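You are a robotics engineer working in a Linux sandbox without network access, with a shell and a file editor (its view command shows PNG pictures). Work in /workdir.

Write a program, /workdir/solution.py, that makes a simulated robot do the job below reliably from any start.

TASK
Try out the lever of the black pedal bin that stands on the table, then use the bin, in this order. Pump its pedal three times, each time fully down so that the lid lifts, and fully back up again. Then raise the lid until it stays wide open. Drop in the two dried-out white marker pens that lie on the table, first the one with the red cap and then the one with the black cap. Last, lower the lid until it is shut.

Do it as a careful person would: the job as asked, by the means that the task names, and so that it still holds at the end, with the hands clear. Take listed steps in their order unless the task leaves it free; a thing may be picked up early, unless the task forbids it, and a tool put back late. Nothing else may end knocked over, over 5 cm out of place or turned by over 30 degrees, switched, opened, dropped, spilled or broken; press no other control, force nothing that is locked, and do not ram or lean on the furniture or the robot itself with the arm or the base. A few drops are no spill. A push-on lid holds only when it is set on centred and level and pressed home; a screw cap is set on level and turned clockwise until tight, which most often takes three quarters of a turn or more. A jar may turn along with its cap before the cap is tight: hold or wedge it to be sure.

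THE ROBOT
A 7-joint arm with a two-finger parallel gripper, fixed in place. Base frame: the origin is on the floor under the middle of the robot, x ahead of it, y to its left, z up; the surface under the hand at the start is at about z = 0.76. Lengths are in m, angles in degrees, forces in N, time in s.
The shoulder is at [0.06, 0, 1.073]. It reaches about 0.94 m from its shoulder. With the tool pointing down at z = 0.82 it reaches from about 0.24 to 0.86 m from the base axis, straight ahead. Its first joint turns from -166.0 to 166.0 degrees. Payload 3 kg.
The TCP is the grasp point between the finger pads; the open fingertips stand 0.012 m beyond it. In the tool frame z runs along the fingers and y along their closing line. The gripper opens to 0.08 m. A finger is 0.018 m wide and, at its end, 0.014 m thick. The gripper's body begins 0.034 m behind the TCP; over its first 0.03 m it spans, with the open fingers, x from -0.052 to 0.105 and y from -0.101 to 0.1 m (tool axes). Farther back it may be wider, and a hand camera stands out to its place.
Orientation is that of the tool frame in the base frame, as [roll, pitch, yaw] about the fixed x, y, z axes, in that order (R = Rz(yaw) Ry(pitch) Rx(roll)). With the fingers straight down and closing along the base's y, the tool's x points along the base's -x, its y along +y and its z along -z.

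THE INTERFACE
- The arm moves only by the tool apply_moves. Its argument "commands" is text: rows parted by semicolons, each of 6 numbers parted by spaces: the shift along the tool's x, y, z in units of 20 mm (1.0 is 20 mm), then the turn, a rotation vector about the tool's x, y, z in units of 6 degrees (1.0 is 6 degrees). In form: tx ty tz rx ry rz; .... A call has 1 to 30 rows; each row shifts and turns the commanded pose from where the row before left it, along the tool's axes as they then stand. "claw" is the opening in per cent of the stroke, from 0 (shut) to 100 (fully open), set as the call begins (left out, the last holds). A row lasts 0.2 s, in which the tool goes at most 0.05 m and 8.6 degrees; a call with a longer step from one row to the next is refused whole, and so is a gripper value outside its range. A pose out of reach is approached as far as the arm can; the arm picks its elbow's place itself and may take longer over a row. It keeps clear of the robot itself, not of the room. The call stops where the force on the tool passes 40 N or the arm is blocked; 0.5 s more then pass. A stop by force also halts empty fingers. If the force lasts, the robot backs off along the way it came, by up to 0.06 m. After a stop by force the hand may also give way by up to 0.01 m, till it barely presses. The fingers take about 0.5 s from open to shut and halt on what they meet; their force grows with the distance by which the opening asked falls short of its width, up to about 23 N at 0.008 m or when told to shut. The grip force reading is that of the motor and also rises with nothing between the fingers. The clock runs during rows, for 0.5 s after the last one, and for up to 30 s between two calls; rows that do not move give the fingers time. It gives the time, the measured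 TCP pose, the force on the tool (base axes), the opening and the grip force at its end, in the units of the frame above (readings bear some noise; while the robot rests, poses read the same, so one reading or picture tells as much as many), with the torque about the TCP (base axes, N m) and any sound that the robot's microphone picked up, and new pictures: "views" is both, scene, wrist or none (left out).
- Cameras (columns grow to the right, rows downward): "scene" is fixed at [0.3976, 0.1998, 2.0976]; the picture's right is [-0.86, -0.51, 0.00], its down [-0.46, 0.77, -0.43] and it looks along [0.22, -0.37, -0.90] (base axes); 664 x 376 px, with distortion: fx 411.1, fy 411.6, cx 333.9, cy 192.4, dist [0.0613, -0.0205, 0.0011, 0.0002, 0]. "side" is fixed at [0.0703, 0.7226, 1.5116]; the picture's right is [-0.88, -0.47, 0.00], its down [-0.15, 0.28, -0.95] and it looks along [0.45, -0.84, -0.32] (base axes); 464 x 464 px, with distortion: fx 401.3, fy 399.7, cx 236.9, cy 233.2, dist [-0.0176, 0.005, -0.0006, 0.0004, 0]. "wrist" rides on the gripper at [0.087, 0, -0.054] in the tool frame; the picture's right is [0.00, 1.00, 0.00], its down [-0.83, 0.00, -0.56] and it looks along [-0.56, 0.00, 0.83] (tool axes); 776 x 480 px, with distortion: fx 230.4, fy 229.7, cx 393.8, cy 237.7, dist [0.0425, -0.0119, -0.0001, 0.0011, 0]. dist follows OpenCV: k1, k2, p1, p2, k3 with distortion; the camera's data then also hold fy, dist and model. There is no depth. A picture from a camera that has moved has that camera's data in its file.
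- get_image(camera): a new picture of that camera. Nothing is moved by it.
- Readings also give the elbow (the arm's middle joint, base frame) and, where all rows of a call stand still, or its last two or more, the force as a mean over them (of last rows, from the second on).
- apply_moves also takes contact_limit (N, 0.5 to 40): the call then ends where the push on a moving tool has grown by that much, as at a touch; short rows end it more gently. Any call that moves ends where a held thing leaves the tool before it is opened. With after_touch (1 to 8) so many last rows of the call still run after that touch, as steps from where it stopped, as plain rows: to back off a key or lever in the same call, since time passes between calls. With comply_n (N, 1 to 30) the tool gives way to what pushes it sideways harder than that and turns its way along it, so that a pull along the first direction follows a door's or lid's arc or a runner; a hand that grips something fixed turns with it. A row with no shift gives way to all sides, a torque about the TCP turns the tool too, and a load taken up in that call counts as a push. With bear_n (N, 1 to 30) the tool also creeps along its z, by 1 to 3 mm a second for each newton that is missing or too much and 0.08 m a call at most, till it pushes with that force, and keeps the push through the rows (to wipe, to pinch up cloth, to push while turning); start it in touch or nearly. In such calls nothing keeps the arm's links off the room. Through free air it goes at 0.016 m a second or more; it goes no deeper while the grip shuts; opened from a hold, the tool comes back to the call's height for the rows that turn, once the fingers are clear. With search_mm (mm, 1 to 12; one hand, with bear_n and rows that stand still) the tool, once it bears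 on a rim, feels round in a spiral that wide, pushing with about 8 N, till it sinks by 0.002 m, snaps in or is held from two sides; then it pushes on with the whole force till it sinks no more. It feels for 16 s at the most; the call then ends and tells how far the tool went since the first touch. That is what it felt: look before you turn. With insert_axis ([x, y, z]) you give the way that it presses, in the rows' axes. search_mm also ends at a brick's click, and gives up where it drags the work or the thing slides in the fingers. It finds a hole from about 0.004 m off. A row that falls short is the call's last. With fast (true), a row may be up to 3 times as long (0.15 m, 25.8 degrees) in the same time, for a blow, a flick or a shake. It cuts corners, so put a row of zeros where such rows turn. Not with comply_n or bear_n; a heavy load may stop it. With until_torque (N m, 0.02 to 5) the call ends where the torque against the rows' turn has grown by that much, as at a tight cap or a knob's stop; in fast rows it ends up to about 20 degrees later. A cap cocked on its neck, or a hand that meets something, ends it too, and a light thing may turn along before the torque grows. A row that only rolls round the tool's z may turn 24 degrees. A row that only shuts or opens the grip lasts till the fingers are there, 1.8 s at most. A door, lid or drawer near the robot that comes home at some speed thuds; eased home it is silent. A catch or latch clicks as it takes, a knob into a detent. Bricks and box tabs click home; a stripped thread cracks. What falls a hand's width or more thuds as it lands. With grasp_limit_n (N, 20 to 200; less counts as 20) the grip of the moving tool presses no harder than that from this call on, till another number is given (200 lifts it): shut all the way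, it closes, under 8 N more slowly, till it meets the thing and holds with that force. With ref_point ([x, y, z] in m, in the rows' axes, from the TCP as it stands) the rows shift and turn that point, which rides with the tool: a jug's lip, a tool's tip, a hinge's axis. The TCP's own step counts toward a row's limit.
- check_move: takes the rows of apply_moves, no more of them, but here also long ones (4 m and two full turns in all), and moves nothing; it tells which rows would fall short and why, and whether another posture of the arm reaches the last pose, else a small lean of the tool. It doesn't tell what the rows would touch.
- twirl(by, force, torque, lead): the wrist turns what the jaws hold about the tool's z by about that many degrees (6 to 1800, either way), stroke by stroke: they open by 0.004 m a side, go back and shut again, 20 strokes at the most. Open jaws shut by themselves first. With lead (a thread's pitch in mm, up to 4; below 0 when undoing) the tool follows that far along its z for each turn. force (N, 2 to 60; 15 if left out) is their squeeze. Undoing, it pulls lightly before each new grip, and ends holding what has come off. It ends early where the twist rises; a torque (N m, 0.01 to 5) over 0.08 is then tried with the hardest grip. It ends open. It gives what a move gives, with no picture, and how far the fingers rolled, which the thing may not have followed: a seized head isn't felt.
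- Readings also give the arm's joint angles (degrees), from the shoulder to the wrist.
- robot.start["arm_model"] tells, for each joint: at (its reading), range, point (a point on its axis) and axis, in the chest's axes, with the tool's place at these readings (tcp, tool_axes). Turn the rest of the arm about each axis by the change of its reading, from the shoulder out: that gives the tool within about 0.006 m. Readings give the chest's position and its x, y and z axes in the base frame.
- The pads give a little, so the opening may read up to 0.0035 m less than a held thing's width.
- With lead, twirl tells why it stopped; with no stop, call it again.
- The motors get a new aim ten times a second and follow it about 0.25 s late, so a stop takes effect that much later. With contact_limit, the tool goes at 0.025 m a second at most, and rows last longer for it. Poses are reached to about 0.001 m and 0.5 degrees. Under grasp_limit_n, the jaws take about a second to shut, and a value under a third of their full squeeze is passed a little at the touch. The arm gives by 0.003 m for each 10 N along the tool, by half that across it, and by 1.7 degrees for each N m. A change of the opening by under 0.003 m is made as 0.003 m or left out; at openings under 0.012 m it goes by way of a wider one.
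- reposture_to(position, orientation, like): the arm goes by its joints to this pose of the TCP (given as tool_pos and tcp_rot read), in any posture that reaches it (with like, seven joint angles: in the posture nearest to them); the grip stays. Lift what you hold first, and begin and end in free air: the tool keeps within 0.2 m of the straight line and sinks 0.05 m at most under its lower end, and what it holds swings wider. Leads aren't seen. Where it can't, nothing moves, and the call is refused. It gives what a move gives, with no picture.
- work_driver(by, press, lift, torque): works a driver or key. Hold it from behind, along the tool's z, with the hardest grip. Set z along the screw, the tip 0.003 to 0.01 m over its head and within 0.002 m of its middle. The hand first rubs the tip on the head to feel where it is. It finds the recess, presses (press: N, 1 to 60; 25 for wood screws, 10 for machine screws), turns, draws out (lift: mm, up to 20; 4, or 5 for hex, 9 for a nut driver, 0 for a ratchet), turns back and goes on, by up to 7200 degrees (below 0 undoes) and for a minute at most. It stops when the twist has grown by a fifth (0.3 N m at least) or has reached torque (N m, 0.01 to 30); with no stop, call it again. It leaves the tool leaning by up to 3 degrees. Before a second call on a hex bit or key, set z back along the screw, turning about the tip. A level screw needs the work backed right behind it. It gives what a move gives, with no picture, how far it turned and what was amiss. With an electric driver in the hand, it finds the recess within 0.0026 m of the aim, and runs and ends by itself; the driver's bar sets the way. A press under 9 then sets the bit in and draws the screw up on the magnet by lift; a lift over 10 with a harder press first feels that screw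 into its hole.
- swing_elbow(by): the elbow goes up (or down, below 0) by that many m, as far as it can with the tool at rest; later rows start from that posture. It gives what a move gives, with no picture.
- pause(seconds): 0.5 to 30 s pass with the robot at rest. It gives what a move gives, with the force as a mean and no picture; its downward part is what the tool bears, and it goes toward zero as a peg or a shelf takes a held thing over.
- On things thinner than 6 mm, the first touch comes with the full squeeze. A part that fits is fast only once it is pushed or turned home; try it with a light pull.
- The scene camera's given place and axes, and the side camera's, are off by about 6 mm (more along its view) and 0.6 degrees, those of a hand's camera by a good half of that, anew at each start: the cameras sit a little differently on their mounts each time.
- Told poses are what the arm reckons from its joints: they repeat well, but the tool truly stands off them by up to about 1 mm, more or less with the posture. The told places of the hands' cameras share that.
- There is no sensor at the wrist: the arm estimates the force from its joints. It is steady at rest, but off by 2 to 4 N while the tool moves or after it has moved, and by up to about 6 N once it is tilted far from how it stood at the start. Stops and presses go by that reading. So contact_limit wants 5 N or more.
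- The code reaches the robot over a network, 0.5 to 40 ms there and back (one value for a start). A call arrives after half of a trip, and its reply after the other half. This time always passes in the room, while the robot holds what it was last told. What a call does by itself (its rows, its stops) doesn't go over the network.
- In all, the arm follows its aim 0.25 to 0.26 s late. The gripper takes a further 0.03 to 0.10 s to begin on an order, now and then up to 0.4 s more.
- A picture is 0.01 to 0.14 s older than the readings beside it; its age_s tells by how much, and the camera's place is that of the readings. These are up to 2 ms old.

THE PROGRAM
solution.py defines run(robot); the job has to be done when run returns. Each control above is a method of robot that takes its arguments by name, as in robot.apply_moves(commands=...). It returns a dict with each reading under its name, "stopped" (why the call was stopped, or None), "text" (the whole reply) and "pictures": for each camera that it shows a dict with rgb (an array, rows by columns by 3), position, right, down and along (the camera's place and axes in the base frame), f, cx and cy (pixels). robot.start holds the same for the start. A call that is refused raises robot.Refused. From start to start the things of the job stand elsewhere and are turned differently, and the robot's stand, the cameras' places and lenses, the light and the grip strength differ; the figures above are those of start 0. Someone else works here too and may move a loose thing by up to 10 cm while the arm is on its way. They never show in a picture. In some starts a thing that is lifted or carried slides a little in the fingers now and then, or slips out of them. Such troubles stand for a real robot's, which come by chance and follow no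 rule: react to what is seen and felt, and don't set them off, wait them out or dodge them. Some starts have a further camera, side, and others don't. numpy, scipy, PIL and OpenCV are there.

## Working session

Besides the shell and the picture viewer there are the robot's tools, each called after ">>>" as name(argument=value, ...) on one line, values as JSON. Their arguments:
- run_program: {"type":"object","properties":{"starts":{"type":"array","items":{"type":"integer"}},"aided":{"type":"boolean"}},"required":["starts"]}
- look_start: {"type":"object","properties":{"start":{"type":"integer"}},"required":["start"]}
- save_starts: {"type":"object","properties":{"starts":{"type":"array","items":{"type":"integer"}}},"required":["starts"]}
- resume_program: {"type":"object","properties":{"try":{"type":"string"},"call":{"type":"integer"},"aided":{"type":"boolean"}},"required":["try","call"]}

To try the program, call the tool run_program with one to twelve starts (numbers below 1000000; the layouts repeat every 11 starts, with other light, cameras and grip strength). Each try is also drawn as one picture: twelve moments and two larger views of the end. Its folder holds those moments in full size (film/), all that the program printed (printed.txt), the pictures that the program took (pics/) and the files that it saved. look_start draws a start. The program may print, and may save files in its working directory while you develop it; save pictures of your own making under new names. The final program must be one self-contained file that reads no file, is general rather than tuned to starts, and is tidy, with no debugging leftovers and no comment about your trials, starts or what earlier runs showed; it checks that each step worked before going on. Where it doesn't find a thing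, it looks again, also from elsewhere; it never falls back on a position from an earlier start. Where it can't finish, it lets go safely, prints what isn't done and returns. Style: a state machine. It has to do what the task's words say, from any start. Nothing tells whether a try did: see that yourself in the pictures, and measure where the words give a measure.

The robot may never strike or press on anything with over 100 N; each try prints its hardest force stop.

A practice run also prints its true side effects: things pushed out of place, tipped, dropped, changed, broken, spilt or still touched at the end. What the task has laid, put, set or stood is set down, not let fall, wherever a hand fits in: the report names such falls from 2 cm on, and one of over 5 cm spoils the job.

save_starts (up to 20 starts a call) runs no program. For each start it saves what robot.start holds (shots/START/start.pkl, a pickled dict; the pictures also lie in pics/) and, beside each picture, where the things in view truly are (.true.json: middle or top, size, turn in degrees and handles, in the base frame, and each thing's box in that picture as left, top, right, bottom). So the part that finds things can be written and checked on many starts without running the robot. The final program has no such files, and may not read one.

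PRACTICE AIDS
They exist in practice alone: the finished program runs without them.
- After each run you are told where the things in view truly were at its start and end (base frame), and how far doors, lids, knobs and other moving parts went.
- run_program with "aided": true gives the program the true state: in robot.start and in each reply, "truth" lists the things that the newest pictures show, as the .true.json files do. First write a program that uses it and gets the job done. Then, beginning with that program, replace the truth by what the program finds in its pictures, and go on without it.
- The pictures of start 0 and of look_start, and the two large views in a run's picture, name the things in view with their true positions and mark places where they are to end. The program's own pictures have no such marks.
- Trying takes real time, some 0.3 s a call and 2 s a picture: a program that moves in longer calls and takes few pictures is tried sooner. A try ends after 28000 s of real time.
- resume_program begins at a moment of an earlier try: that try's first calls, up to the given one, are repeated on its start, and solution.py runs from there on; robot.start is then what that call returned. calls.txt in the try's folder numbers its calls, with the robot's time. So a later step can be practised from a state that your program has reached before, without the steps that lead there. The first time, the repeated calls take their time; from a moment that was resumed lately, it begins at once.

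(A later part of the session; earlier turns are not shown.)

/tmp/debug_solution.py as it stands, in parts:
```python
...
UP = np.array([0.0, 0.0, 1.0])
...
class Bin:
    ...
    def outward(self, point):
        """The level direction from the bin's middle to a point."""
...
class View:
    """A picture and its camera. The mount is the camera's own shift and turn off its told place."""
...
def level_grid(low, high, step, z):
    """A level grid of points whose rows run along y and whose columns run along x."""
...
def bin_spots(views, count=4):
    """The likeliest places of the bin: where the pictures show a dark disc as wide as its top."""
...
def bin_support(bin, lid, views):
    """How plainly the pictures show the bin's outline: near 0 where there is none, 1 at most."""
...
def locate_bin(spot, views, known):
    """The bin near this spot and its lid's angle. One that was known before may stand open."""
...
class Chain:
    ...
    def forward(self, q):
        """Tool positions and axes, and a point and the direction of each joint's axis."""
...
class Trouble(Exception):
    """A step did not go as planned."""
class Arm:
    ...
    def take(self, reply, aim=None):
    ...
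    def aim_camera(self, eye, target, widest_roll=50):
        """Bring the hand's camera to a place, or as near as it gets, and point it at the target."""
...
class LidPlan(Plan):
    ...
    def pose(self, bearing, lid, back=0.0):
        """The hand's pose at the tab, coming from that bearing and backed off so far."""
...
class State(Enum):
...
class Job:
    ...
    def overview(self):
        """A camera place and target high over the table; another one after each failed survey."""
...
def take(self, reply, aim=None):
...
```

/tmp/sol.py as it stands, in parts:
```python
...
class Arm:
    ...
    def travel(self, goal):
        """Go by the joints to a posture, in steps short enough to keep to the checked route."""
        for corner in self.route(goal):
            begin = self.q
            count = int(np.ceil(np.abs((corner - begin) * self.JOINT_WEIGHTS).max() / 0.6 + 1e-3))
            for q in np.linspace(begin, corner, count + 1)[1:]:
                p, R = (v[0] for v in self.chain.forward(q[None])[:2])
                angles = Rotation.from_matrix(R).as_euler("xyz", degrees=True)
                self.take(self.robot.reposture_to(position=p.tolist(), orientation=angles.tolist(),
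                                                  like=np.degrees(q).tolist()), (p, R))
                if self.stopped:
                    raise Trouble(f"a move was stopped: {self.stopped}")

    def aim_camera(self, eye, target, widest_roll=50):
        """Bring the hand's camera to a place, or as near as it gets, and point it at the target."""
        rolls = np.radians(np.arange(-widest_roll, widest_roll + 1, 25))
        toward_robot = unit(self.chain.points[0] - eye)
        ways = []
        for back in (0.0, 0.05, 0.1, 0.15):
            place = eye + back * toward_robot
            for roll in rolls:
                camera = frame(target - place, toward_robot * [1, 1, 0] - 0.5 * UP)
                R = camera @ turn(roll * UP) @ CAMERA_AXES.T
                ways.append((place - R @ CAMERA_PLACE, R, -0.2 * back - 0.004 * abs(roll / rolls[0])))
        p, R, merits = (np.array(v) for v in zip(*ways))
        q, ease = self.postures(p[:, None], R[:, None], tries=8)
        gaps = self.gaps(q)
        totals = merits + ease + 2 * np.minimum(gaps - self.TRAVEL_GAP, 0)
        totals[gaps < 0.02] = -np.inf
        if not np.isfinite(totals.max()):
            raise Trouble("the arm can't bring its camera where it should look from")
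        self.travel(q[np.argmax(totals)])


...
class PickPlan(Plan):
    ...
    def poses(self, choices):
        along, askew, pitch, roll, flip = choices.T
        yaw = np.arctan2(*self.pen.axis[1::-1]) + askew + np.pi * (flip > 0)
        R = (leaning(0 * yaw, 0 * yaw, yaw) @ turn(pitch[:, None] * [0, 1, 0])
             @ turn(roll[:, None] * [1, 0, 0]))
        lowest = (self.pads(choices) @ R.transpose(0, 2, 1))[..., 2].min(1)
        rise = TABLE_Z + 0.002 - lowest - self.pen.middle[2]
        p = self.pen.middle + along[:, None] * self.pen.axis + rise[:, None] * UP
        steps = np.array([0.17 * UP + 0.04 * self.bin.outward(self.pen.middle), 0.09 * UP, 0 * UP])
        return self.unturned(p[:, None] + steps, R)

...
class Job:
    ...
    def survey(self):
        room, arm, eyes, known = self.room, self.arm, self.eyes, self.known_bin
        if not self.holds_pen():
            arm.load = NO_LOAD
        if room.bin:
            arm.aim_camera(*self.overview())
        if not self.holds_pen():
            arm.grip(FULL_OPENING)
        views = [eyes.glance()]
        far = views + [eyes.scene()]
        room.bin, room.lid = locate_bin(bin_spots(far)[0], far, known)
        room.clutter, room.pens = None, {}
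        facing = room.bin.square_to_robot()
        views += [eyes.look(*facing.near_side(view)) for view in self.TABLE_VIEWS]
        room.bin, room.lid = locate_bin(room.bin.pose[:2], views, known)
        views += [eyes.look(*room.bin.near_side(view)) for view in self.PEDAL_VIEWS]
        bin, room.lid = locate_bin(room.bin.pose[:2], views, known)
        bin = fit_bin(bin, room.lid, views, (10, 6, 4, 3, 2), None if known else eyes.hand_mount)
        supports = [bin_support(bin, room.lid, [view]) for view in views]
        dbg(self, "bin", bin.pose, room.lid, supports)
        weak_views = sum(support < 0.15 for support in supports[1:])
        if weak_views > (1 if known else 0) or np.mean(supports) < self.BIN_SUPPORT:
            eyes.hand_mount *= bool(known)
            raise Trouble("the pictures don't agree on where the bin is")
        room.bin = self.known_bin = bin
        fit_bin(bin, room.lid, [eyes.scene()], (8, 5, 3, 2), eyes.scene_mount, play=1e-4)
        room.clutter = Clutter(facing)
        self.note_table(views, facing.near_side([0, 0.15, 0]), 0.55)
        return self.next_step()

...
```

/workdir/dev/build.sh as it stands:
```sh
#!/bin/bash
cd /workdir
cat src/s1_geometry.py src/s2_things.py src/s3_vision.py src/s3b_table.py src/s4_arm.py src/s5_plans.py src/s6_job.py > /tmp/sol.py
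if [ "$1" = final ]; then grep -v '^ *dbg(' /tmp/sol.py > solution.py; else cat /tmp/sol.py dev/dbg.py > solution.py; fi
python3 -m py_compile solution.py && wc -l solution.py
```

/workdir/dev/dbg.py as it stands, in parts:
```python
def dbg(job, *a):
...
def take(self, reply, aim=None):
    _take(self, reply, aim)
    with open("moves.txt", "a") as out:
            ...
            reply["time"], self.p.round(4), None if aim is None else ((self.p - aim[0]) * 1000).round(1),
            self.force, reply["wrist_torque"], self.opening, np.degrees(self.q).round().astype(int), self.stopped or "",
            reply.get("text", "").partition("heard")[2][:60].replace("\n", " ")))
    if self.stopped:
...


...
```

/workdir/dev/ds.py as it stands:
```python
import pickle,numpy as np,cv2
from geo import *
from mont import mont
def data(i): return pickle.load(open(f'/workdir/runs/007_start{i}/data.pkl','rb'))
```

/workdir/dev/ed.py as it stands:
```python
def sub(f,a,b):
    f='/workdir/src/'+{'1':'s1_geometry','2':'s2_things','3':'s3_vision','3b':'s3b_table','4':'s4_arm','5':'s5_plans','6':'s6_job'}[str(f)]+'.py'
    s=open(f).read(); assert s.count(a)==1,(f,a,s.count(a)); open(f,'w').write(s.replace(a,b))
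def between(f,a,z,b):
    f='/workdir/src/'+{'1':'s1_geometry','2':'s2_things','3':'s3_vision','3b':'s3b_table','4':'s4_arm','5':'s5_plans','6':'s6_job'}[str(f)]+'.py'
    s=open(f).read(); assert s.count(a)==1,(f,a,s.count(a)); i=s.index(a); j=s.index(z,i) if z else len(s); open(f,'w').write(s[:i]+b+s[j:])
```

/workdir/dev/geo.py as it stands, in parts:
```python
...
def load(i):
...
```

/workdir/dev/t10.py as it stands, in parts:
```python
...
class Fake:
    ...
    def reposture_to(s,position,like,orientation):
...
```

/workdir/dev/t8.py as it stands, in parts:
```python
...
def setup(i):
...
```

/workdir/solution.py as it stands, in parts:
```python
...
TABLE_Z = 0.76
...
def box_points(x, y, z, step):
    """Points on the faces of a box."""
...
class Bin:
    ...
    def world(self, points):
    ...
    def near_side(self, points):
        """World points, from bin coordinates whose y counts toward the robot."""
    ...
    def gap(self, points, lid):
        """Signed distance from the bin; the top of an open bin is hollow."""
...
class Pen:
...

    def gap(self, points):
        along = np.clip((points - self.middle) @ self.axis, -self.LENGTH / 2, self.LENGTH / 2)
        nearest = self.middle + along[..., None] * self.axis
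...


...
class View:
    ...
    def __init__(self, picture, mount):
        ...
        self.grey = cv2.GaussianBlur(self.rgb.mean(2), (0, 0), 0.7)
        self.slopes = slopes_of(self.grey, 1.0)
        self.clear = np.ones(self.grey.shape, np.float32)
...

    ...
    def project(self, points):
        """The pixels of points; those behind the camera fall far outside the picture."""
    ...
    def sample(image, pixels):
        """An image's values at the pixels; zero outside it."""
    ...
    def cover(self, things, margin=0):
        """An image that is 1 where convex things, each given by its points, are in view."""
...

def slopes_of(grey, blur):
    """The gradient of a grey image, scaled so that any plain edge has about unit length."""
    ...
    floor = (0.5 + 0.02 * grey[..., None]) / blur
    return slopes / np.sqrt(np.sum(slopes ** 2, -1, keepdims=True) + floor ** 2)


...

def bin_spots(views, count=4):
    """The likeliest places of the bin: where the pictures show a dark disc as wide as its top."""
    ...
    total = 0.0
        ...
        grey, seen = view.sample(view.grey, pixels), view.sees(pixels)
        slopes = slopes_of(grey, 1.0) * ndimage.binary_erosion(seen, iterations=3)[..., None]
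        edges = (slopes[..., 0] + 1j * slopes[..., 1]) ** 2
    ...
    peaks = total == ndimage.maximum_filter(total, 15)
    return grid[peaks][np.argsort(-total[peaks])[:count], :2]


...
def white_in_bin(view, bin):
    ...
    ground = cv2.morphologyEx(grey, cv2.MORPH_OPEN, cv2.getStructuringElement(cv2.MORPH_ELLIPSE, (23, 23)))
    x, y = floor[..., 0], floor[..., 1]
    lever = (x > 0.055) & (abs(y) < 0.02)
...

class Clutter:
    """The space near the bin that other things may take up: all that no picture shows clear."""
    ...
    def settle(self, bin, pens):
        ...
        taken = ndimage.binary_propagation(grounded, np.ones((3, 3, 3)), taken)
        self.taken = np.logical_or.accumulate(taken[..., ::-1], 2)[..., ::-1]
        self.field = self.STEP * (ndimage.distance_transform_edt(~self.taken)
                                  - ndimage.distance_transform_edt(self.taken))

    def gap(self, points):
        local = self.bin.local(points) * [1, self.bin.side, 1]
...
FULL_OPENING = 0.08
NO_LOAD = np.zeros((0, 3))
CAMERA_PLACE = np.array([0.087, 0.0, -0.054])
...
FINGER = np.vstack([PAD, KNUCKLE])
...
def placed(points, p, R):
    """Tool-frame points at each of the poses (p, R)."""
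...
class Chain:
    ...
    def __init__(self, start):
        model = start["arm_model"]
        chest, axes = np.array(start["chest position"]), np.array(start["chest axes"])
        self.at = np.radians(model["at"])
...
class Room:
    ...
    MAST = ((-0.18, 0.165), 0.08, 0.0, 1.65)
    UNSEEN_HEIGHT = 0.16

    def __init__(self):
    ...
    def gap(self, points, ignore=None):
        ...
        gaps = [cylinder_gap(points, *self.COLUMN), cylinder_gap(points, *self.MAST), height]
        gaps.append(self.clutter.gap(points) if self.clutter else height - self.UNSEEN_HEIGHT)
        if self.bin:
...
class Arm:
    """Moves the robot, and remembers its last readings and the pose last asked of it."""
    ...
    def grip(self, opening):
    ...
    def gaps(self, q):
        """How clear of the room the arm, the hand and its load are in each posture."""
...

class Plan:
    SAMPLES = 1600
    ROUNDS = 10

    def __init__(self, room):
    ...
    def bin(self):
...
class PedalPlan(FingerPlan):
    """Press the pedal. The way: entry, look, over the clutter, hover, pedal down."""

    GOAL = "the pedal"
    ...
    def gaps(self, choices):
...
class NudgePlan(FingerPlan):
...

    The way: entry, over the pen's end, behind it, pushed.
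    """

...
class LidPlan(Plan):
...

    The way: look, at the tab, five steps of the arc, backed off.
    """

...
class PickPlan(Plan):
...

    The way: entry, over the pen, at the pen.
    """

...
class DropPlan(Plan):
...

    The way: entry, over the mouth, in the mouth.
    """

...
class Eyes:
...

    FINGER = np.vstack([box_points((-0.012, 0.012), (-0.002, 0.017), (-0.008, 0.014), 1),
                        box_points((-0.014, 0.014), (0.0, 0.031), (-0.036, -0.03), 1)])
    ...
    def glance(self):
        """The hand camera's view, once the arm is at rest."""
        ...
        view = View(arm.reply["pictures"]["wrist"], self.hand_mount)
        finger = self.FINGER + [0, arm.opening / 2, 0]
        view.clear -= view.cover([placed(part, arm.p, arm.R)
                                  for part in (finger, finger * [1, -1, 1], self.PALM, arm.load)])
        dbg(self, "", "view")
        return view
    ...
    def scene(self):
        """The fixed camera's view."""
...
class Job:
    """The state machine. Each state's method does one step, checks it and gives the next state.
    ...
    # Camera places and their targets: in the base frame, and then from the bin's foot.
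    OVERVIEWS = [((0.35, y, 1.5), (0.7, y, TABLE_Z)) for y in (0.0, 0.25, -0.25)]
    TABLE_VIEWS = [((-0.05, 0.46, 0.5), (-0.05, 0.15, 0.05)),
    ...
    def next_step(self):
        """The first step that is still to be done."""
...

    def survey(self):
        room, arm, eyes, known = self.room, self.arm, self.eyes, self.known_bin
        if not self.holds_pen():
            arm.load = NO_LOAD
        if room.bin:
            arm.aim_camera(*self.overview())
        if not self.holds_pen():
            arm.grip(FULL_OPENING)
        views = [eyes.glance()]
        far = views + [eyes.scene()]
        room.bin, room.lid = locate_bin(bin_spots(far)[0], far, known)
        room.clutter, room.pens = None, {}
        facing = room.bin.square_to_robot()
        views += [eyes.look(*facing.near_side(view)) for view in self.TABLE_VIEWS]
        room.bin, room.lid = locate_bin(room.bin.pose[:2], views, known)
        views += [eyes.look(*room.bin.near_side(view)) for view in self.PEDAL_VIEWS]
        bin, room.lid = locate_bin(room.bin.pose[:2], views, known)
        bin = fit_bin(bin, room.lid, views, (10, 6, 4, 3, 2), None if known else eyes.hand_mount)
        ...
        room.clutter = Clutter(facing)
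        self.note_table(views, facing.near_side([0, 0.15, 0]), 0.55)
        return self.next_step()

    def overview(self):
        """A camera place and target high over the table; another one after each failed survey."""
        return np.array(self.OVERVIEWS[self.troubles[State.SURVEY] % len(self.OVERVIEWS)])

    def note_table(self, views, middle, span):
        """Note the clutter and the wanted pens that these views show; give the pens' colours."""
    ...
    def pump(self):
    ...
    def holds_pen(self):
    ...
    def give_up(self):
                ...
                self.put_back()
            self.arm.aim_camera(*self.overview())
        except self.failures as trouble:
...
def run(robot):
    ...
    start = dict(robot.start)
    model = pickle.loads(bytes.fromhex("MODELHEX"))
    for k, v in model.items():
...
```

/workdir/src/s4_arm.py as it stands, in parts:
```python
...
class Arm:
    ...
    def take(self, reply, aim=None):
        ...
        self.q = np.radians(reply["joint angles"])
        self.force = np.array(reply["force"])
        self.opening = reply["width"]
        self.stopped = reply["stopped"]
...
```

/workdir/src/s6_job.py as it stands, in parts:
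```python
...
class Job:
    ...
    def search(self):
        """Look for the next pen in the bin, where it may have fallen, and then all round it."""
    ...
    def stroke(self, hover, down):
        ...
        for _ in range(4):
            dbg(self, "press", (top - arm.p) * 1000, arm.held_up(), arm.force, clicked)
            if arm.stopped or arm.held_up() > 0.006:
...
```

```bash
cd /workdir; python3 - <<'E'
import pickle
s=pickle.load(open('shots/36/start.pkl','rb'))
m={k:s[k] for k in ('arm_model','chest position','chest axes')}
t=open('solution.py').read().replace('MODELHEX',pickle.dumps(m).hex())
open('solution.py','w').write(t)
print(s['arm_model']['range'])
E
```

```text
[[-164.0, 164.0], [-99.0, 99.0], [-164.0, 164.0], [6.0, 174.0], [-164.0, 164.0], [-33.0, 179.0], [-209.0, 119.0]]
```

>>> resume_program(try="015_start36", call=101)

```text
start 36: the program ran to its end; ended at 196 s after 9 calls; force stops 0; side effects: marker is still touched; picture: runs/017_start36/film.png
truly, at the start (base frame, m): pedal middle [0.668, -0.455, 0.799], turned to -0.0 degrees (shut 0.0, open 6.0); pedal bin lid middle [0.562, -0.561, 1.123], turned to -0.0 degrees (shut 0.0, open 94.0); marker pen middle [0.332, -0.368, 0.769], turned -67.0 degrees; pedal bin middle [0.562, -0.561, 0.932], turned 135.0 degrees; marker pen middle [0.364, -0.291, 0.769], turned 135.0 degrees
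truly, at the end (base frame, m): pedal middle [0.667, -0.455, 0.799], turned to -0.0 degrees (shut 0.0, open 6.0); pedal bin lid middle [0.457, -0.666, 1.234], turned to 94.0 degrees (shut 0.0, open 94.0); marker pen middle [0.564, -0.552, 0.793], turned 16.0 degrees; pedal bin middle [0.561, -0.561, 0.932], turned 135.0 degrees; marker pen middle [0.589, -0.338, 1.155], turned -110.0 degrees; press stud middle [0.534, -0.432, 0.762], turned -135.0 degrees; concrete weight middle [0.45, -0.222, 0.786], turned -135.0 degrees; spare tub middle [0.792, -0.311, 0.819], turned -135.0 degrees
truly, parts that move: pedal turns from 0 (shut) to 6 (open) degrees: -0 at the start, -0 to 6.5 on the way, -0 at the end; pedal bin lid turns from 0 (shut) to 94 (open) degrees: -0 at the start, -0 to 94 on the way, 94 at the end; iron heat dial turns from 0 (shut) to 270 (open) degrees: 0 at the start, 0 to 0 on the way, 0 at the end
0.5 refused [-34.  -2.  -6. 119.  60.  43.   2.] [ 0.58  -0.346  1.165] it found no way there; nothing moved
0.33 ok [-29.  -8.  -8. 134.  79.  28.  20.] [-26.1, -8.3, -10.8, 133.5, 79.1, 27.7, 20.6] [ 0.533 -0.333  1.11 ]
0.25 ok [-26. -11. -10. 141.  89.  21.  29.] [-25.5, -11.2, -10.2, 140.7, 88.9, 20.9, 29.6] [ 0.496 -0.322  1.073]
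0.17 ok [-24. -14. -11. 148.  98.  14.  38.] [-25.0, -14.0, -9.5, 148.0, 98.5, 13.7, 38.7] [ 0.449 -0.306  1.031]
0.08 ok [-21. -17. -12. 155. 108.   6.  47.] [-20.9, -16.9, -12.2, 155.0, 107.7, 6.1, 47.9] [ 0.394 -0.281  0.988]
0.17 ok [-24. -14. -11. 148.  98.  14.  38.] [-21.6, -14.1, -12.8, 147.8, 98.3, 13.1, 38.4] [ 0.449 -0.306  1.031]
0.25 ok [-26. -11. -10. 141.  89.  21.  29.] [-25.9, -11.1, -9.9, 140.6, 89.1, 20.9, 29.4] [ 0.496 -0.322  1.073]
0.33 ok [-29.  -8.  -8. 134.  79.  28.  20.] [-26.0, -8.3, -10.9, 133.5, 79.0, 27.9, 20.5] [ 0.533 -0.333  1.11 ]
0.5 ok [-34.  -2.  -6. 119.  60.  43.   2.] [-26.8, -2.5, -12.7, 119.3, 60.4, 42.4, 2.3] [ 0.58  -0.346  1.165]
```

```bash
cd /workdir; python3 - <<'E'
import sys; sys.path.insert(0,'dev')
from ed import *
between(4,'''            for q in np.linspace(begin, corner, count + 1)[1:]:
                p, R = (v[0]''','''    def aim_camera(''','''            for q in np.linspace(begin, corner, count + 1)[1:]:
                self.step_to(q)

    def step_to(self, q, splits=2):
        """One move by the joints. One that the robot refuses is made in two halves."""
        p, R = (v[0] for v in self.chain.forward(q[None])[:2])
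        angles = Rotation.from_matrix(R).as_euler("xyz", degrees=True)
        try:
            self.take(self.robot.reposture_to(position=p.tolist(), orientation=angles.tolist(),
                                              like=np.degrees(q).tolist()), (p, R))
        except self.robot.Refused:
            if not splits:
                raise
            for half in ((self.q + q) / 2, q):
                self.step_to(half, splits - 1)
        if self.stopped:
            raise Trouble(f"a move was stopped: {self.stopped}")

''')
sub(6,'''        if room.bin:
            arm.aim_camera(*self.overview())''','''        if room.bin or self.troubles[State.SURVEY]:
            arm.aim_camera(*self.overview())''')
E
dev/build.sh; cat dev/t8.py | head -50
```

```text
1649 solution.py
from lib import *
import time
M=pickle.load(open('mounts.pkl','rb'))
class Rob: pass
def setup(i):
    d=data(i); B=tbin(d['truth']); T=tpens(d['truth'])
    V=[wview(p,M[i]) for p in [d['start']['wrist']]+d['views'][:4]]
    room=Room(); room.bin=B; room.pens={c:Pen(c,m-0.0205*a,a) for c,(m,a) in zip(('red','black'),T)}
    C=Clutter(B); [C.carve(v,B,0) for v in V]; C.settle(B,room.pens.values()); room.clutter=C
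    r=Rob(); r.start=load(i)[0]; return room,Arm(r,room)
np.set_printoptions(precision=3,suppress=True,linewidth=200)
if __name__=='__main__':
  for i in range(11):
    room,arm=setup(i)
    def go(plan,name):
        t0=time.time(); c,q=arm.choose(plan); p,R=plan.poses(c[None]); _,e=arm.follow(p,R,q[None])
        print(i,name,c,'gap %.3f'%(plan.gaps(c[None])[0] if hasattr(plan,'gaps') else 0),'ease %.3f'%e[0],np.degrees(q).round(),round(time.time()-t0,1)); return c
    go(PedalPlan(room),'pedal'); go(LidPlan(room,Bin.WIDE_OPEN),'up   '); room.lid=Bin.WIDE_OPEN
    for col in ('red','black'):
        pl=PickPlan(room,room.pens[col]); c=go(pl,col.ljust(5)); p,R=pl.way(c)[-1]; del room.pens[col]
        go(DropPlan(room,(pl.held(c).hull()-p)@R),'drop ')
    go(LidPlan(room,0),'down ')
```

```bash
cd /workdir/dev; cat lib.py | head -60; cat > t25.py <<'E'
from lib import *
import time
np.set_printoptions(precision=3,suppress=True,linewidth=200)
for i in range(20):
    s=load(i)[0]
    far=[View(s['pictures']['wrist'],np.zeros(6)),View(s['pictures']['scene'],np.zeros(6))]
    t0=time.time(); row=[]
    for spot in bin_spots(far):
        b,l=locate_bin(spot,far,None); row.append('%s %.2f'%(b.pose[:2],bin_support(b,l,far)))
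    print(i,*row,round(time.time()-t0,1),flush=True)
E
timeout 550 python3 t25.py
```

```text
import sys,glob,os
ORDER=[f for f in ['/workdir/src/%s.py'%n for n in ('s1_geometry','s2_things','s3_vision','s3b_table','s4_arm','s5_plans','s6_job')] if os.path.exists(f)]
_src=''.join(open(f).read() for f in ORDER)
exec(compile(_src,'/tmp/all.py','exec'))
open('/tmp/all.py','w').write(_src)
from ds import *
def tbin(t):
    b=[o for o in t if o['name']=='pedal bin'][0]
    return Bin(b['centre'][0],b['centre'][1],np.radians(b['yaw']-90))
FINGER_=np.vstack([box_points((-0.012,0.012),(-0.002,0.017),(-0.008,0.014),1),box_points((-0.014,0.014),(0.0,0.031),(-0.036,-0.03),1)])
def wview(pic,mount,opening=0.08):
    v=View(pic,mount)
    R=v.told_axes@np.array([[0,1,0],[-0.83,0,-0.56],[-0.56,0,0.83]])/1.0012; p=v.told_place-R@CAMERA_PLACE
    v.clear-=v.cover([placed((FINGER_+[0,opening/2,0])*[1,s,1],p,R) for s in (1,-1)]+[placed(box_points((-0.021,0.021),(-0.11,0.11),(-0.075,-0.034),0.01),p,R)])
    return v
def draw(v,parts=None,g=2.0,s=1):
    im=boost(v.rgb[...,::-1],g).copy(); im[v.clear<0.5]//=2
    if s!=1: im=cv2.resize(im,None,fx=s,fy=s,interpolation=cv2.INTER_CUBIC)
    if parts:
        P,T,N=v.outline(parts)
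        for x,y in (v.project(P)+0.5)*s-0.5: cv2.circle(im,(int(round(x)),int(round(y))),1 if s>1 else 0,(0,255,0),-1)
    return im

def tpens(t): return [(np.array(o['centre']),heading(np.radians(o['yaw']))) for o in t if o['name']=='marker pen']
0 [ 0.754 -0.058] 0.51 [ 0.514 -0.12 ] 0.09 [0.867 0.455] 0.13 [ 0.899 -0.699] 0.09 3.9
1 [ 0.819 -0.005] 0.34 [ 0.912 -0.656] 0.02 [ 0.89  -0.547] 0.06 [0.851 0.833] 0.01 3.7
2 [ 0.565 -0.558] 0.37 [ 0.318 -0.528] 0.09 [ 0.561 -0.497] 0.13 [ 0.778 -0.466] 0.13 3.9
3 [ 0.566 -0.567] 0.41 [ 0.353 -0.435] 0.11 [ 0.312 -0.493] 0.09 [ 0.588 -0.807] 0.06 4.3
4 [ 0.566 -0.559] 0.45 [ 1.054 -0.227] 0.18 [ 0.306 -0.563] 0.14 [ 0.358 -0.397] 0.09 4.2
5 [ 0.753 -0.048] 0.47 [ 0.924 -0.234] 0.08 [ 0.483 -0.109] 0.08 [ 0.855 -0.195] 0.03 3.9
6 [ 0.531 -0.596] 0.45 [ 1.006 -0.341] 0.05 [ 0.277 -0.438] 0.17 [ 0.269 -0.448] 0.12 4.8
7 [ 0.548 -0.62 ] 0.41 [ 0.545 -0.531] 0.08 [ 0.575 -0.836] 0.11 [ 0.541 -0.812] 0.08 4.5
8 [ 0.479 -0.545] 0.43 [ 0.24  -0.468] 0.11 [ 0.323 -0.401] 0.04 [ 0.287 -0.51 ] 0.07 4.8
9 [ 0.798 -0.001] 0.18 [ 0.853 -0.252] 0.06 [ 0.601 -0.117] 0.11 [ 0.556 -0.83 ] 0.01 4.7
10 [ 0.505 -0.574] 0.38 [ 0.274 -0.475] 0.15 [ 0.324 -0.406] 0.08 [ 0.514 -0.788] 0.09 4.9
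11 [ 0.76  -0.048] 0.38 [ 0.953 -0.666] 0.05 [ 1.178 -0.237] -0.02 [ 0.518 -0.173] 0.14 4.8
12 [ 0.796 -0.005] 0.55 [ 0.919 -0.227] 0.09 [ 0.916 -0.642] 0.07 [ 0.681 -0.224] 0.14 4.5
13 [ 0.562 -0.585] 0.45 [ 0.301 -0.61 ] 0.16 [ 0.656 -0.609] 0.10 [ 0.481 -0.793] 0.11 4.5
14 [ 0.559 -0.563] 0.47 [ 0.519 -0.803] 0.09 [ 0.527 -0.101] 0.13 [ 0.566 -0.365] 0.09 3.9
15 [ 0.577 -0.559] 0.36 [ 0.327 -0.589] 0.08 [ 0.541 -0.789] 0.04 [ 0.327 -0.395] 0.12 4.0
16 [ 0.754 -0.054] 0.31 [ 0.538 -0.172] 0.12 [ 0.801 -0.073] 0.14 [ 0.871 -0.28 ] 0.12 4.3
17 [ 0.524 -0.616] 0.41 [ 0.689 -0.586] 0.10 [ 0.375 -0.455] 0.06 [ 0.51  -0.521] 0.11 4.9
18 [ 0.54  -0.615] 0.62 [1.011 0.105] 0.01 [ 1.115 -0.259] 0.08 [0.947 0.098] 0.06 4.4
19 [ 0.471 -0.545] 0.54 [ 0.451 -0.477] 0.20 [ 0.24  -0.496] 0.11 [ 0.482 -0.777] 0.05 3.6
```

```bash
cd /workdir; python3 - <<'E'
import sys; sys.path.insert(0,'dev')
from ed import *
sub(3,'def bin_spots(views, count=4):','def bin_spots(views):')
sub(3,'return grid[peaks][np.argsort(-total[peaks])[:count], :2]','return grid[peaks][np.argsort(-total[peaks]), :2]')
between(6,'''    def survey(self):''','''        room.clutter, room.pens = None, {}''','''    def survey(self):
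        """Find the bin from far and then from near, and note what lies round it.

        After a failure it starts from the next overview; after all, from the next likely spot.
        """
        room, arm, eyes, known = self.room, self.arm, self.eyes, self.known_bin
        rank, overview = divmod(self.troubles[State.SURVEY], len(self.OVERVIEWS))
        if not self.holds_pen():
            arm.load = NO_LOAD
        if any(self.troubles.values()):
            arm.aim_camera(*self.OVERVIEWS[overview])
        if not self.holds_pen():
            arm.grip(FULL_OPENING)
        views = [eyes.glance()]
        far = views + [eyes.scene()]
        room.bin, room.lid = locate_bin(bin_spots(far)[rank], far, known)
''')
between(6,'''        self.note_table(views, facing.near_side([0, 0.15, 0]), 0.55)''','''    def note_table(''','''        self.note_table(views, facing.near_side([0, 0.15, 0]), 0.55)
        self.troubles[State.SURVEY] = 0
        return self.next_step()

''')
sub(6,"self.arm.aim_camera(*self.overview())","self.arm.aim_camera(*self.OVERVIEWS[0])")
sub(6,"OVERVIEWS = [((0.35, y, 1.5), (0.7, y, TABLE_Z)) for y in (0.0, 0.25, -0.25)]","OVERVIEWS = np.array([((0.35, y, 1.5), (0.7, y, TABLE_Z)) for y in (0.0, 0.25, -0.25)])")
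E
dev/build.sh final; awk 'length>100{print FILENAME": "FNR": "length": "$0}' src/*.py | grep -v "dbg("; python3 -m pyflakes solution.py 2>&1 | head; python3 -m pycodestyle --max-line-length=100 solution.py 2>&1 | head
```

```text
1594 solution.py
src/s3_vision.py: 106: 103:         strength = slope / (slope + 1 + 0.05 * profile[:, 2:-2]) * (slope >= np.maximum(before, after))
src/s3_vision.py: 150: 102:         round_edge = cv2.filter2D(edges.real, -1, ring.real) + cv2.filter2D(edges.imag, -1, ring.imag)
src/s3b_table.py: 113: 103:     grey = cv2.GaussianBlur(view.sample(view.rgb, view.project(bin.world(floor))).mean(2), (0, 0), 1.2)
src/s3b_table.py: 114: 107:     ground = cv2.morphologyEx(grey, cv2.MORPH_OPEN, cv2.getStructuringElement(cv2.MORPH_ELLIPSE, (23, 23)))
src/s4_arm.py: 347: 102:                 ways.append((place - R @ CAMERA_PLACE, R, -0.2 * back - 0.004 * abs(roll / rolls[0])))
src/s5_plans.py: 52: 103:         return (points + [0, FULL_OPENING / 2, 0]) * np.where(choices[:, 3:4, None] > 0, 1, [1, -1, 1])
src/s5_plans.py: 220: 101:     LIMITS = [(-0.8, 0.8), (-0.8, 0.8), (-np.pi, np.pi), (-0.04, 0.04), (-0.04, 0.04), (-0.02, 0.06)]
src/s5_plans.py: 241: 101:         spread = np.linalg.norm(self.bin.local(placed(self.load, p[:, 2], R[:, 2]))[..., :2], axis=2)
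python3.13: No module named pyflakes
python3.13: No module named pycodestyle
```

```bash
cd /workdir; python3 - <<'E'
import sys; sys.path.insert(0,'dev')
from ed import *
sub(3,'''        strength = slope / (slope + 1 + 0.05 * profile[:, 2:-2]) * (slope >= np.maximum(before, after))
''','''        peaks = slope >= np.maximum(before, after)
        strength = peaks * slope / (slope + 1 + 0.05 * profile[:, 2:-2])
''')
sub(3,'''        round_edge = cv2.filter2D(edges.real, -1, ring.real) + cv2.filter2D(edges.imag, -1, ring.imag)
''','''        round_edge = (cv2.filter2D(edges.real, -1, ring.real)
                      + cv2.filter2D(edges.imag, -1, ring.imag))
''')
sub(3,'self.slopes = slopes_of(self.grey, 1.0)','self.slopes = slopes_of(self.grey)')
sub(3,'slopes = slopes_of(grey, 1.0) *','slopes = slopes_of(grey) *')
between(3,'def slopes_of(grey, blur):','''    return slopes / np.sqrt''','''def slopes_of(grey):
    """The gradient of a grey image, scaled so that any plain edge has about unit length."""
    grey = cv2.GaussianBlur(grey, (0, 0), 1.0)
    slopes = np.stack(np.gradient(grey)[::-1], -1)
    floor = 0.5 + 0.02 * grey[..., None]
''')
between('3b','''    grey = cv2.GaussianBlur(view.sample(view.rgb, view.project(bin.world(floor)))''','''    x, y = floor[..., 0]''','''    grey = view.sample(view.rgb, view.project(bin.world(floor))).mean(2)
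    grey = cv2.GaussianBlur(grey, (0, 0), 1.2)
    wider_than_pen = cv2.getStructuringElement(cv2.MORPH_ELLIPSE, (23, 23))
    ground = cv2.morphologyEx(grey, cv2.MORPH_OPEN, wider_than_pen)
''')
between('3b','''        self.taken = np.logical_or''','''    def gap(self, points):
        local = self.bin.local''','''        taken = np.logical_or.accumulate(taken[..., ::-1], 2)[..., ::-1]
        self.field = self.STEP * (ndimage.distance_transform_edt(~taken)
                                  - ndimage.distance_transform_edt(taken))

''')
sub(4,'''    UNSEEN_HEIGHT = 0.16
''','')
sub(4,'height - self.UNSEEN_HEIGHT','height - Clutter.TALLEST')
sub(4,'''                ways.append((place - R @ CAMERA_PLACE, R, -0.2 * back - 0.004 * abs(roll / rolls[0])))
''','''                merit = -0.2 * back - 0.004 * abs(roll / rolls[0])
                ways.append((place - R @ CAMERA_PLACE, R, merit))
''')
sub(5,'''        return (points + [0, FULL_OPENING / 2, 0]) * np.where(choices[:, 3:4, None] > 0, 1, [1, -1, 1])
''','''        mirror = np.where(choices[:, 3:4, None] > 0, 1, [1, -1, 1])
        return (points + [0, FULL_OPENING / 2, 0]) * mirror
''')
sub(5,'''    LIMITS = [(-0.8, 0.8), (-0.8, 0.8), (-np.pi, np.pi), (-0.04, 0.04), (-0.04, 0.04), (-0.02, 0.06)]
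''','''    LIMITS = [(-0.8, 0.8), (-0.8, 0.8), (-np.pi, np.pi),
              (-0.04, 0.04), (-0.04, 0.04), (-0.02, 0.06)]
''')
sub(5,'''        spread = np.linalg.norm(self.bin.local(placed(self.load, p[:, 2], R[:, 2]))[..., :2], axis=2)
        return (np.minimum(self.gaps(choices), 0.025) - 0.1 * choices[:, 5]
                - np.maximum(spread.max(1) - 0.08, 0))
''','''        pen = self.bin.local(placed(self.load, p[:, 2], R[:, 2]))
        spread = np.linalg.norm(pen[..., :2], axis=2).max(1)
        return (np.minimum(self.gaps(choices), 0.025) - 0.1 * choices[:, 5]
                - np.maximum(spread - 0.08, 0))
''')
sub(5,'''    """Press the pedal. The way: entry, look, over the clutter, hover, pedal down."""
''','''    """Press the pedal. The last choices are the spot on it.

    The way: entry, look, over the clutter, hover, pedal down.
    """
''')
sub(5,'''    The way: entry, over the pen's end, behind it, pushed.
''','''    The last choices are which way and how far. The way: entry, over the end, behind it, pushed.
''')
sub(5,'''    The way: look, at the tab, five steps of the arc, backed off.
''','''    The choice is the hand's bearing. The way: look, at the tab, five steps of the arc, backed off.
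''')
sub(5,'''    The way: entry, over the pen, at the pen.
''','''    The choices are the place along the pen, the askew angle, the hand's pitch and roll, and which
    way round the hand stands. The way: entry, over the pen, at the pen.
''')
sub(5,'''    The way: entry, over the mouth, in the mouth.
''','''    The choices are the hand's two leans, its yaw and the pen's place in the mouth.
    The way: entry, over the mouth, in the mouth.
''')
sub(5,'''class Plan:
    SAMPLES''','''class Plan:
    """LIMITS bounds the choices; Arm.choose draws SAMPLES of them and refines them in ROUNDS."""

    SAMPLES''')
between(6,'''    FINGER = np.vstack([box_points((-0.012''','''    BALL =''','''    FINGER_HULL = np.vstack([box_points((-0.012, 0.012), (-0.002, 0.017), (-0.008, 0.014), 1),
                             box_points((-0.014, 0.014), (0.0, 0.031), (-0.036, -0.03), 1)])
    PALM_HULL = box_points((-0.021, 0.021), (-0.11, 0.11), (-0.075, -0.034), 0.01)
''')
sub(6,'''        finger = self.FINGER + [0, arm.opening / 2, 0]
        view.clear -= view.cover([placed(part, arm.p, arm.R)
                                  for part in (finger, finger * [1, -1, 1], self.PALM, arm.load)])
''','''        finger = self.FINGER_HULL + [0, arm.opening / 2, 0]
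        parts = finger, finger * [1, -1, 1], self.PALM_HULL, arm.load
        view.clear -= view.cover([placed(part, arm.p, arm.R) for part in parts])
''')
E
dev/build.sh final; awk 'length>100{print FILENAME": "FNR": "length": "$0}' solution.py
python3 - <<'E'
import ast,re,collections
src=open('/workdir/solution.py').read(); t=ast.parse(src)
defs=set()
for n in ast.walk(t):
    if isinstance(n,(ast.FunctionDef,ast.ClassDef)): defs.add(n.name)
    if isinstance(n,ast.Name) and isinstance(n.ctx,ast.Store): defs.add(n.id)
    if isinstance(n,ast.Attribute) and isinstance(n.ctx,ast.Store): defs.add(n.attr)
used=set()
for n in ast.walk(t):
    if isinstance(n,ast.Name) and isinstance(n.ctx,ast.Load): used.add(n.id)
    if isinstance(n,ast.Attribute) and isinstance(n.ctx,ast.Load): used.add(n.attr)
print('never used',defs-used)
for f in ast.walk(t):
    if isinstance(f,ast.FunctionDef):
        st={n.id for n in ast.walk(f) if isinstance(n,ast.Name) and isinstance(n.ctx,ast.Store)}|{a.arg for a in f.args.args}
        ld={n.id for n in ast.walk(f) if isinstance(n,ast.Name) and isinstance(n.ctx,ast.Load)}
        if st-ld-{'_','self'}: print(f.name,st-ld-{'_','self'})
print(re.findall(r'dbg|open\(|pickle|truth|#[^-\n]*',src))
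E
```

```text
1608 solution.py
never used {'force', '_'}
['# ', '# Geometry', '# ', '# ', '# The things of the job', '# ', '# ', '# Seeing: pictures, and the bin in them', '# ', '# ', '# Seeing: the pens and the clutter on the dark cloth', '# ', '# ', '# The arm: its model and its moves', '# ', '# Straight moves', '# Planned moves', '# ', '# Plans: each turns rows of free choices into ways (lists of hand poses) and rates them', '# ', '# ', '# Taking pictures', '# ', '# ', '# The job', '# ', "# Camera places and their targets: in the base frame, and then from the bin's foot.", '# The fits raise the last two where a picture shows nothing to fit.', '# Finding things', '# The pedal', '# The lid', '# the safer guess for the way to the next survey', '# The pens', '# Ending']
```

```bash
cd /workdir; python3 - <<'E'
import sys,re; sys.path.insert(0,'dev')
from ed import *
sub(4,'''        self.force = np.array(reply["force"])
''','')
for f in ('src/s6_job.py',):
    s=open(f).read(); open(f,'w').write(s.replace('arm.force','arm.reply["force"]'))
s=open('dev/dbg.py').read(); open('dev/dbg.py','w').write(s.replace('self.force','np.array(reply["force"])'))
E
dev/build.sh; cd dev; cat > t26.py <<'E'
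from t8 import *
import re
tiles=[]
for i in range(11):
    d=data(i); room,arm=setup(i); B=room.bin
    v=View(load(i)[0]['pictures']['scene'],np.zeros(6))
    g=level_grid((-0.1,-0.9),(1.0,0.3),0.003,TABLE_Z)
    im=np.clip(255*(v.sample(v.rgb,v.project(g))/255)**0.6,0,255).astype(np.uint8)[...,::-1].copy()
    px=lambda p:(int((p[0]+0.1)/0.003),int((p[1]+0.9)/0.003))
    cv2.circle(im,px(B.origin),int(0.125/0.003),(0,255,255),1)
    for r in sys.argv[1:]:
      for dd in glob.glob('/workdir/runs/%s_start*'%r):
        if int(dd.split('start')[1])%11!=i: continue
        prev=None
        for l in open(dd+'/moves.txt'):
            w=float(re.search(r' w ([\d.]+)',l).group(1)); q=np.radians([float(x) for x in re.search(r' q \[([^\]]*)\]',l).group(1).split()])
            held=0.0145<w<0.018
            if held and prev is not None:
                P=arm.chain.forward(np.linspace(prev,q,8))[0]
                for a,b in zip(P,P[1:]): cv2.line(im,px(a),px(b),(0,255,0) if a[2]<0.96 else (0,0,255),1)
            prev=q if held else None
    cv2.putText(im,str(i),(5,20),0,0.7,(255,255,0),2); tiles.append(im)
tiles.append(0*tiles[0])
cv2.imwrite('/workdir/view/carry.png',np.vstack([np.hstack(tiles[k:k+4]) for k in (0,4,8)]))
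E
python3 t26.py 011 015
```

```text
1664 solution.py
```

View /workdir/view/carry.png

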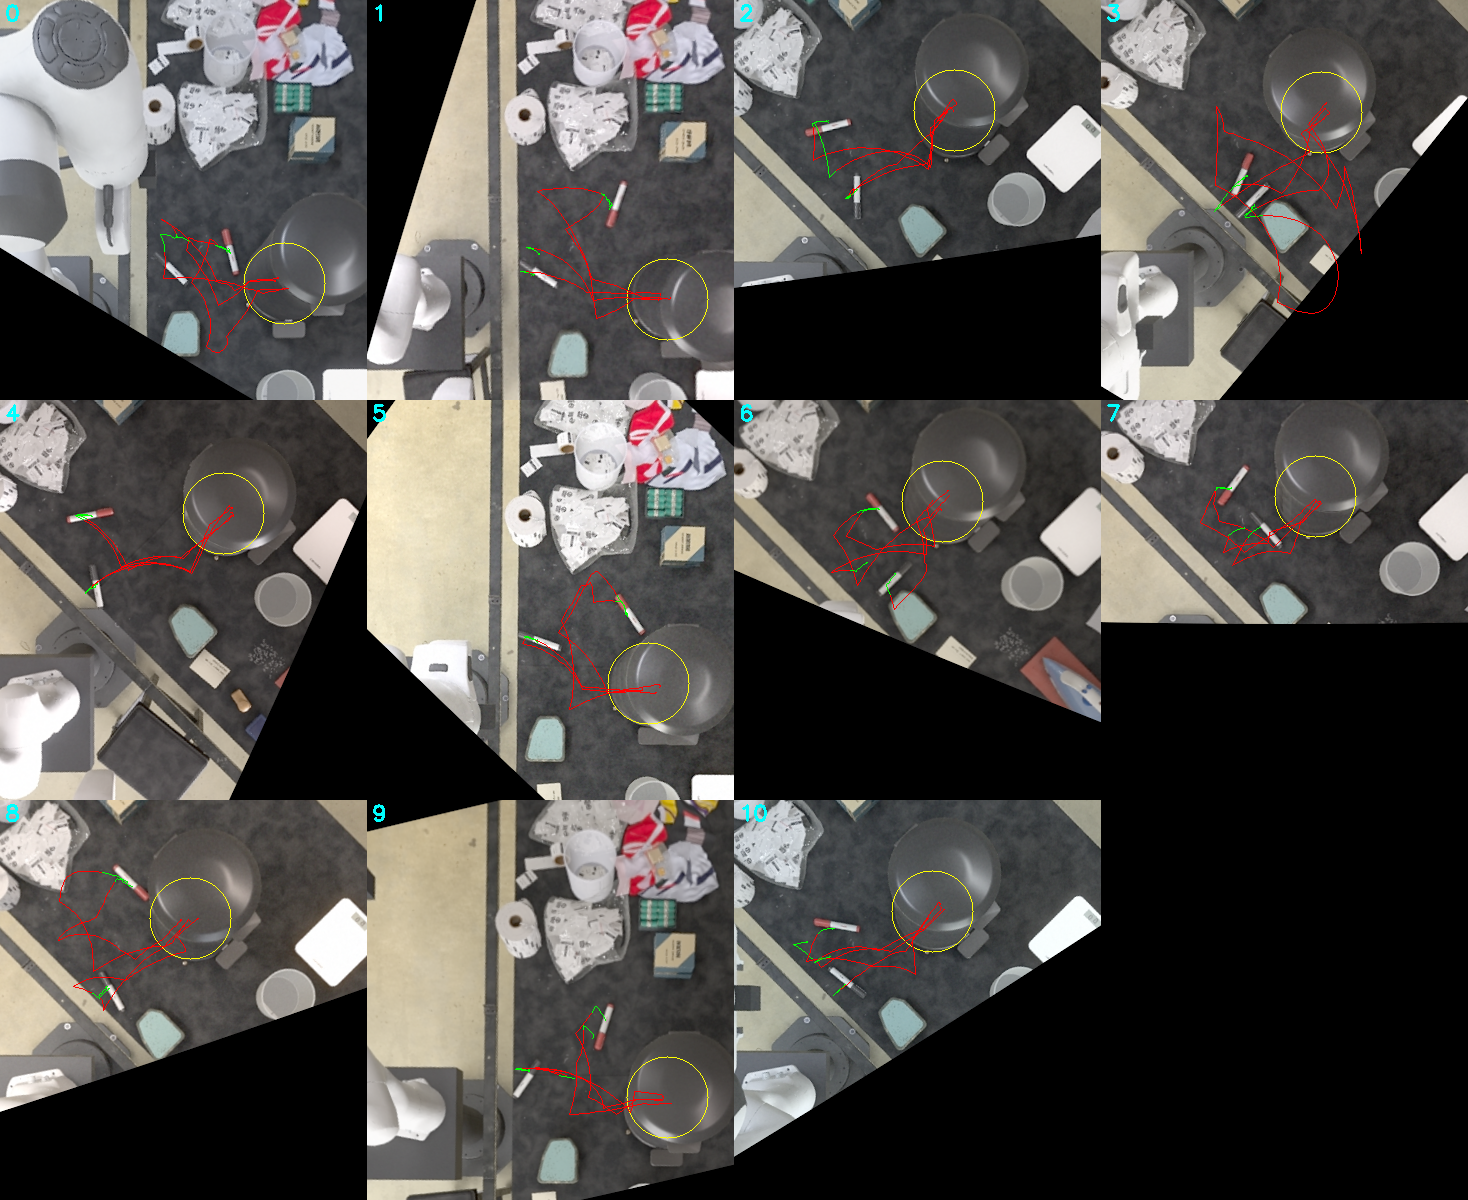

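```bash
cd /workdir; python3 - <<'E'
import sys,re; sys.path.insert(0,'dev')
from ed import *
sub(5,'''        steps = np.array([0.17 * UP + 0.04 * self.bin.outward(self.pen.middle), 0.09 * UP, 0 * UP])
''','''        # A pen near the bin is lifted away from its wall, a far one away from the table's edge.
        out = np.clip(0.2 - self.bin.gap(self.pen.middle, 0.0), -0.06, 0.04)
        steps = np.array([0.17 * UP + out * self.bin.outward(self.pen.middle), 0.09 * UP, 0 * UP])
''')
E
dev/build.sh; cd dev; timeout 570 python3 t8.py | grep -E "red|black"
```

```text
1666 solution.py
0 red   [ 0.009 -0.169 -0.267  0.002 -0.184] gap 0.017 ease -0.002 [ -31.    5.   10.  133.   21.   43. -104.] 2.0
0 black [ 0.    -0.014  0.059 -0.001 -0.186] gap 0.022 ease -0.001 [-10. -16.  -2. 157.  -5.  41. -51.] 1.9
1 red   [ 0.004 -0.13  -0.174  0.    -0.616] gap 0.022 ease -0.001 [-24.  20.  -1. 112. -12.  42.  61.] 1.9
1 black [ 0.    -0.022  0.056  0.    -0.316] gap 0.022 ease -0.001 [ -8. -12.   0. 152.  -3.  42. -40.] 1.7
2 red   [ 0.     0.007  0.017  0.    -0.975] gap 0.022 ease -0.001 [-70.  13.  -2. 122.  -1.  46. -56.] 1.7
2 black [-0.    -0.043 -0.048  0.     1.   ] gap 0.022 ease -0.001 [ -55.   -6.   -0.  146.    2.   42. -145.] 1.7
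3 red   [-0.001 -0.019  0.056  0.     0.332] gap 0.022 ease -0.001 [-53.  -7.  -1. 146.   1.  43.  13.] 1.6
3 black [ 0.022  0.385 -0.189 -0.012 -0.61 ] gap 0.018 ease -0.002 [-49. -15.   5. 160.  13.  26. -32.] 1.7
4 red   [ 0.006  0.136 -0.034  0.001 -0.608] gap 0.022 ease -0.002 [-60.  16. -13. 118.   2.  48. 110.] 1.9
4 black [ 0.001 -0.009  0.075  0.     0.602] gap 0.022 ease -0.002 [-64.  -9.  -1. 149.   3.  43.  33.] 1.9
5 red   [-0.008  0.072 -0.17   0.048 -0.042] gap 0.018 ease -0.003 [-79.  48.  63.  99. -39.  57. -65.] 1.9
5 black [-0.     0.009  0.012 -0.    -0.692] gap 0.022 ease -0.001 [-22. -11.  -1. 152.  -1.  39. -42.] 1.6
6 red   [ 0.011 -0.347 -0.275 -0.    -0.421] gap 0.022 ease -0.002 [ -83.   20.   12.  111.   14.   54. -111.] 1.7
6 black [ 0.016 -0.281  0.215 -0.002  0.24 ] gap 0.017 ease -0.001 [-52.   1.   3. 135.   3.  56.  10.] 1.7
7 red   [ 0.     0.01   0.028 -0.    -0.501] gap 0.022 ease -0.001 [-72.  28.  -2.  98.   0.  55. -20.] 1.8
7 black [ 0.017 -0.597  0.611 -0.003  0.646] gap 0.016 ease -0.001 [-70.  13.   3. 124.  48.  49.  63.] 1.6
8 red   [-0.001 -0.188 -0.357  0.098  0.223] gap 0.022 ease -0.003 [-124.   56.   63.   86.  -29.   65.  -95.] 2.3
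8 black [ 0.001  0.008 -0.02  -0.    -0.918] gap 0.022 ease -0.001 [ -63.  -18.   -1.  159.    1.   40. -126.] 1.9
9 red   [ 0.001 -0.002  0.013  0.     0.234] gap 0.022 ease -0.001 [ -25.   18.   -1.  115.   -1.   47. -132.] 1.8
9 black [ 0.001 -0.02  -0.097 -0.    -0.558] gap 0.022 ease -0.001 [ -13.  -13.    0.  153.    6.   44. -140.] 1.7
10 red   [ 0.    -0.006  0.005 -0.001 -0.807] gap 0.022 ease -0.001 [-77.   6.  -0. 132.  -0.  42. -86.] 1.8
10 black [ 0.     0.011 -0.033  0.     0.878] gap 0.022 ease -0.001 [ -63.  -12.   -0.  154.    3.   39. -105.] 1.7
```

```bash
cd /workdir; dev/build.sh; cat >> solution.py <<'E'


def run(robot):
    job = Job(robot)
    get = robot.get_image

    class Spy:
        def get_image(self, **k):
            r = get(**k)
            print(round(r["time"], 1), [(o["name"], {a: b for a, b in o.items() if "turn" in a or "joint" in a or "angle" in a or a == "opening"})
                             for o in r["truth"] if o["name"] in ("pedal", "pedal bin lid")])
            return r
    job.eyes.robot = Spy()
    job.survey()
    job.pump()
E
python3 - <<'E'
import json
print([o for o in json.load(open('/workdir/shots/36/pics/000_scene.true.json')) if 'pedal' in str(o)][:2] if isinstance(json.load(open('/workdir/shots/36/pics/000_scene.true.json')),list) else str(json.load(open('/workdir/shots/36/pics/000_scene.true.json')))[:900])
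E
```

```text
1666 solution.py
{'time_s': 0.0, 'things': [{'name': 'pedal', 'centre': [0.668, -0.455, 0.799], 'handles': [[0.67, -0.453, 0.804]], 'moves': 'turns', 'axis': [-0.71, 0.71, 0.0], 'pivot': [0.494, -0.629, 0.796], 'now': -0.0, 'shut_open': [0.0, 6.0], 'box': [234, 327, 270, 350]}, {'name': 'pedal bin lid', 'centre': [0.562, -0.561, 1.123], 'handles': [[0.658, -0.464, 1.111]], 'moves': 'turns', 'axis': [0.71, -0.71, 0.0], 'pivot': [0.473, -0.65, 1.109], 'now': -0.0, 'shut_open': [0.0, 94.0], 'box': [191, 197, 299, 307]}, {'name': 'marker pen', 'centre': [0.332, -0.368, 0.769], 'size': [0.135, 0.02, 0.018], 'yaw': -67.0, 'tilt': 0, 'foot_top_z': [0.76, 0.778], 'box': [345, 282, 387, 310]}, {'name': 'pedal bin', 'centre': [0.562, -0.561, 0.932], 'size': [0.25, 0.25, 0.345], 'yaw': 135.0, 'tilt': 0, 'foot_top_z': [0.76, 1.105], 'box': [211, 196, 308, 332]}, {'name': 'marker pen', 'centre': [0.364, -0.291, 0.769
```

```bash
cd /workdir; python3 - <<'E'
s=open('solution.py').read()
a=s.index('(o["name"], {a: b'); b=s.index('\n',a)
s=s[:a]+'(o["name"], o.get("now"))'+s[b:]
open('solution.py','w').write(s)
E
tail -18 solution.py
```

```text
Arm.take = take


def run(robot):
    job = Job(robot)
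    get = robot.get_image

    class Spy:
        def get_image(self, **k):
            r = get(**k)
            print(round(r["time"], 1), [(o["name"], o.get("now"))
                             for o in r["truth"] if o["name"] in ("pedal", "pedal bin lid")])
            return r
    job.eyes.robot = Spy()
    job.survey()
    job.pump()
```

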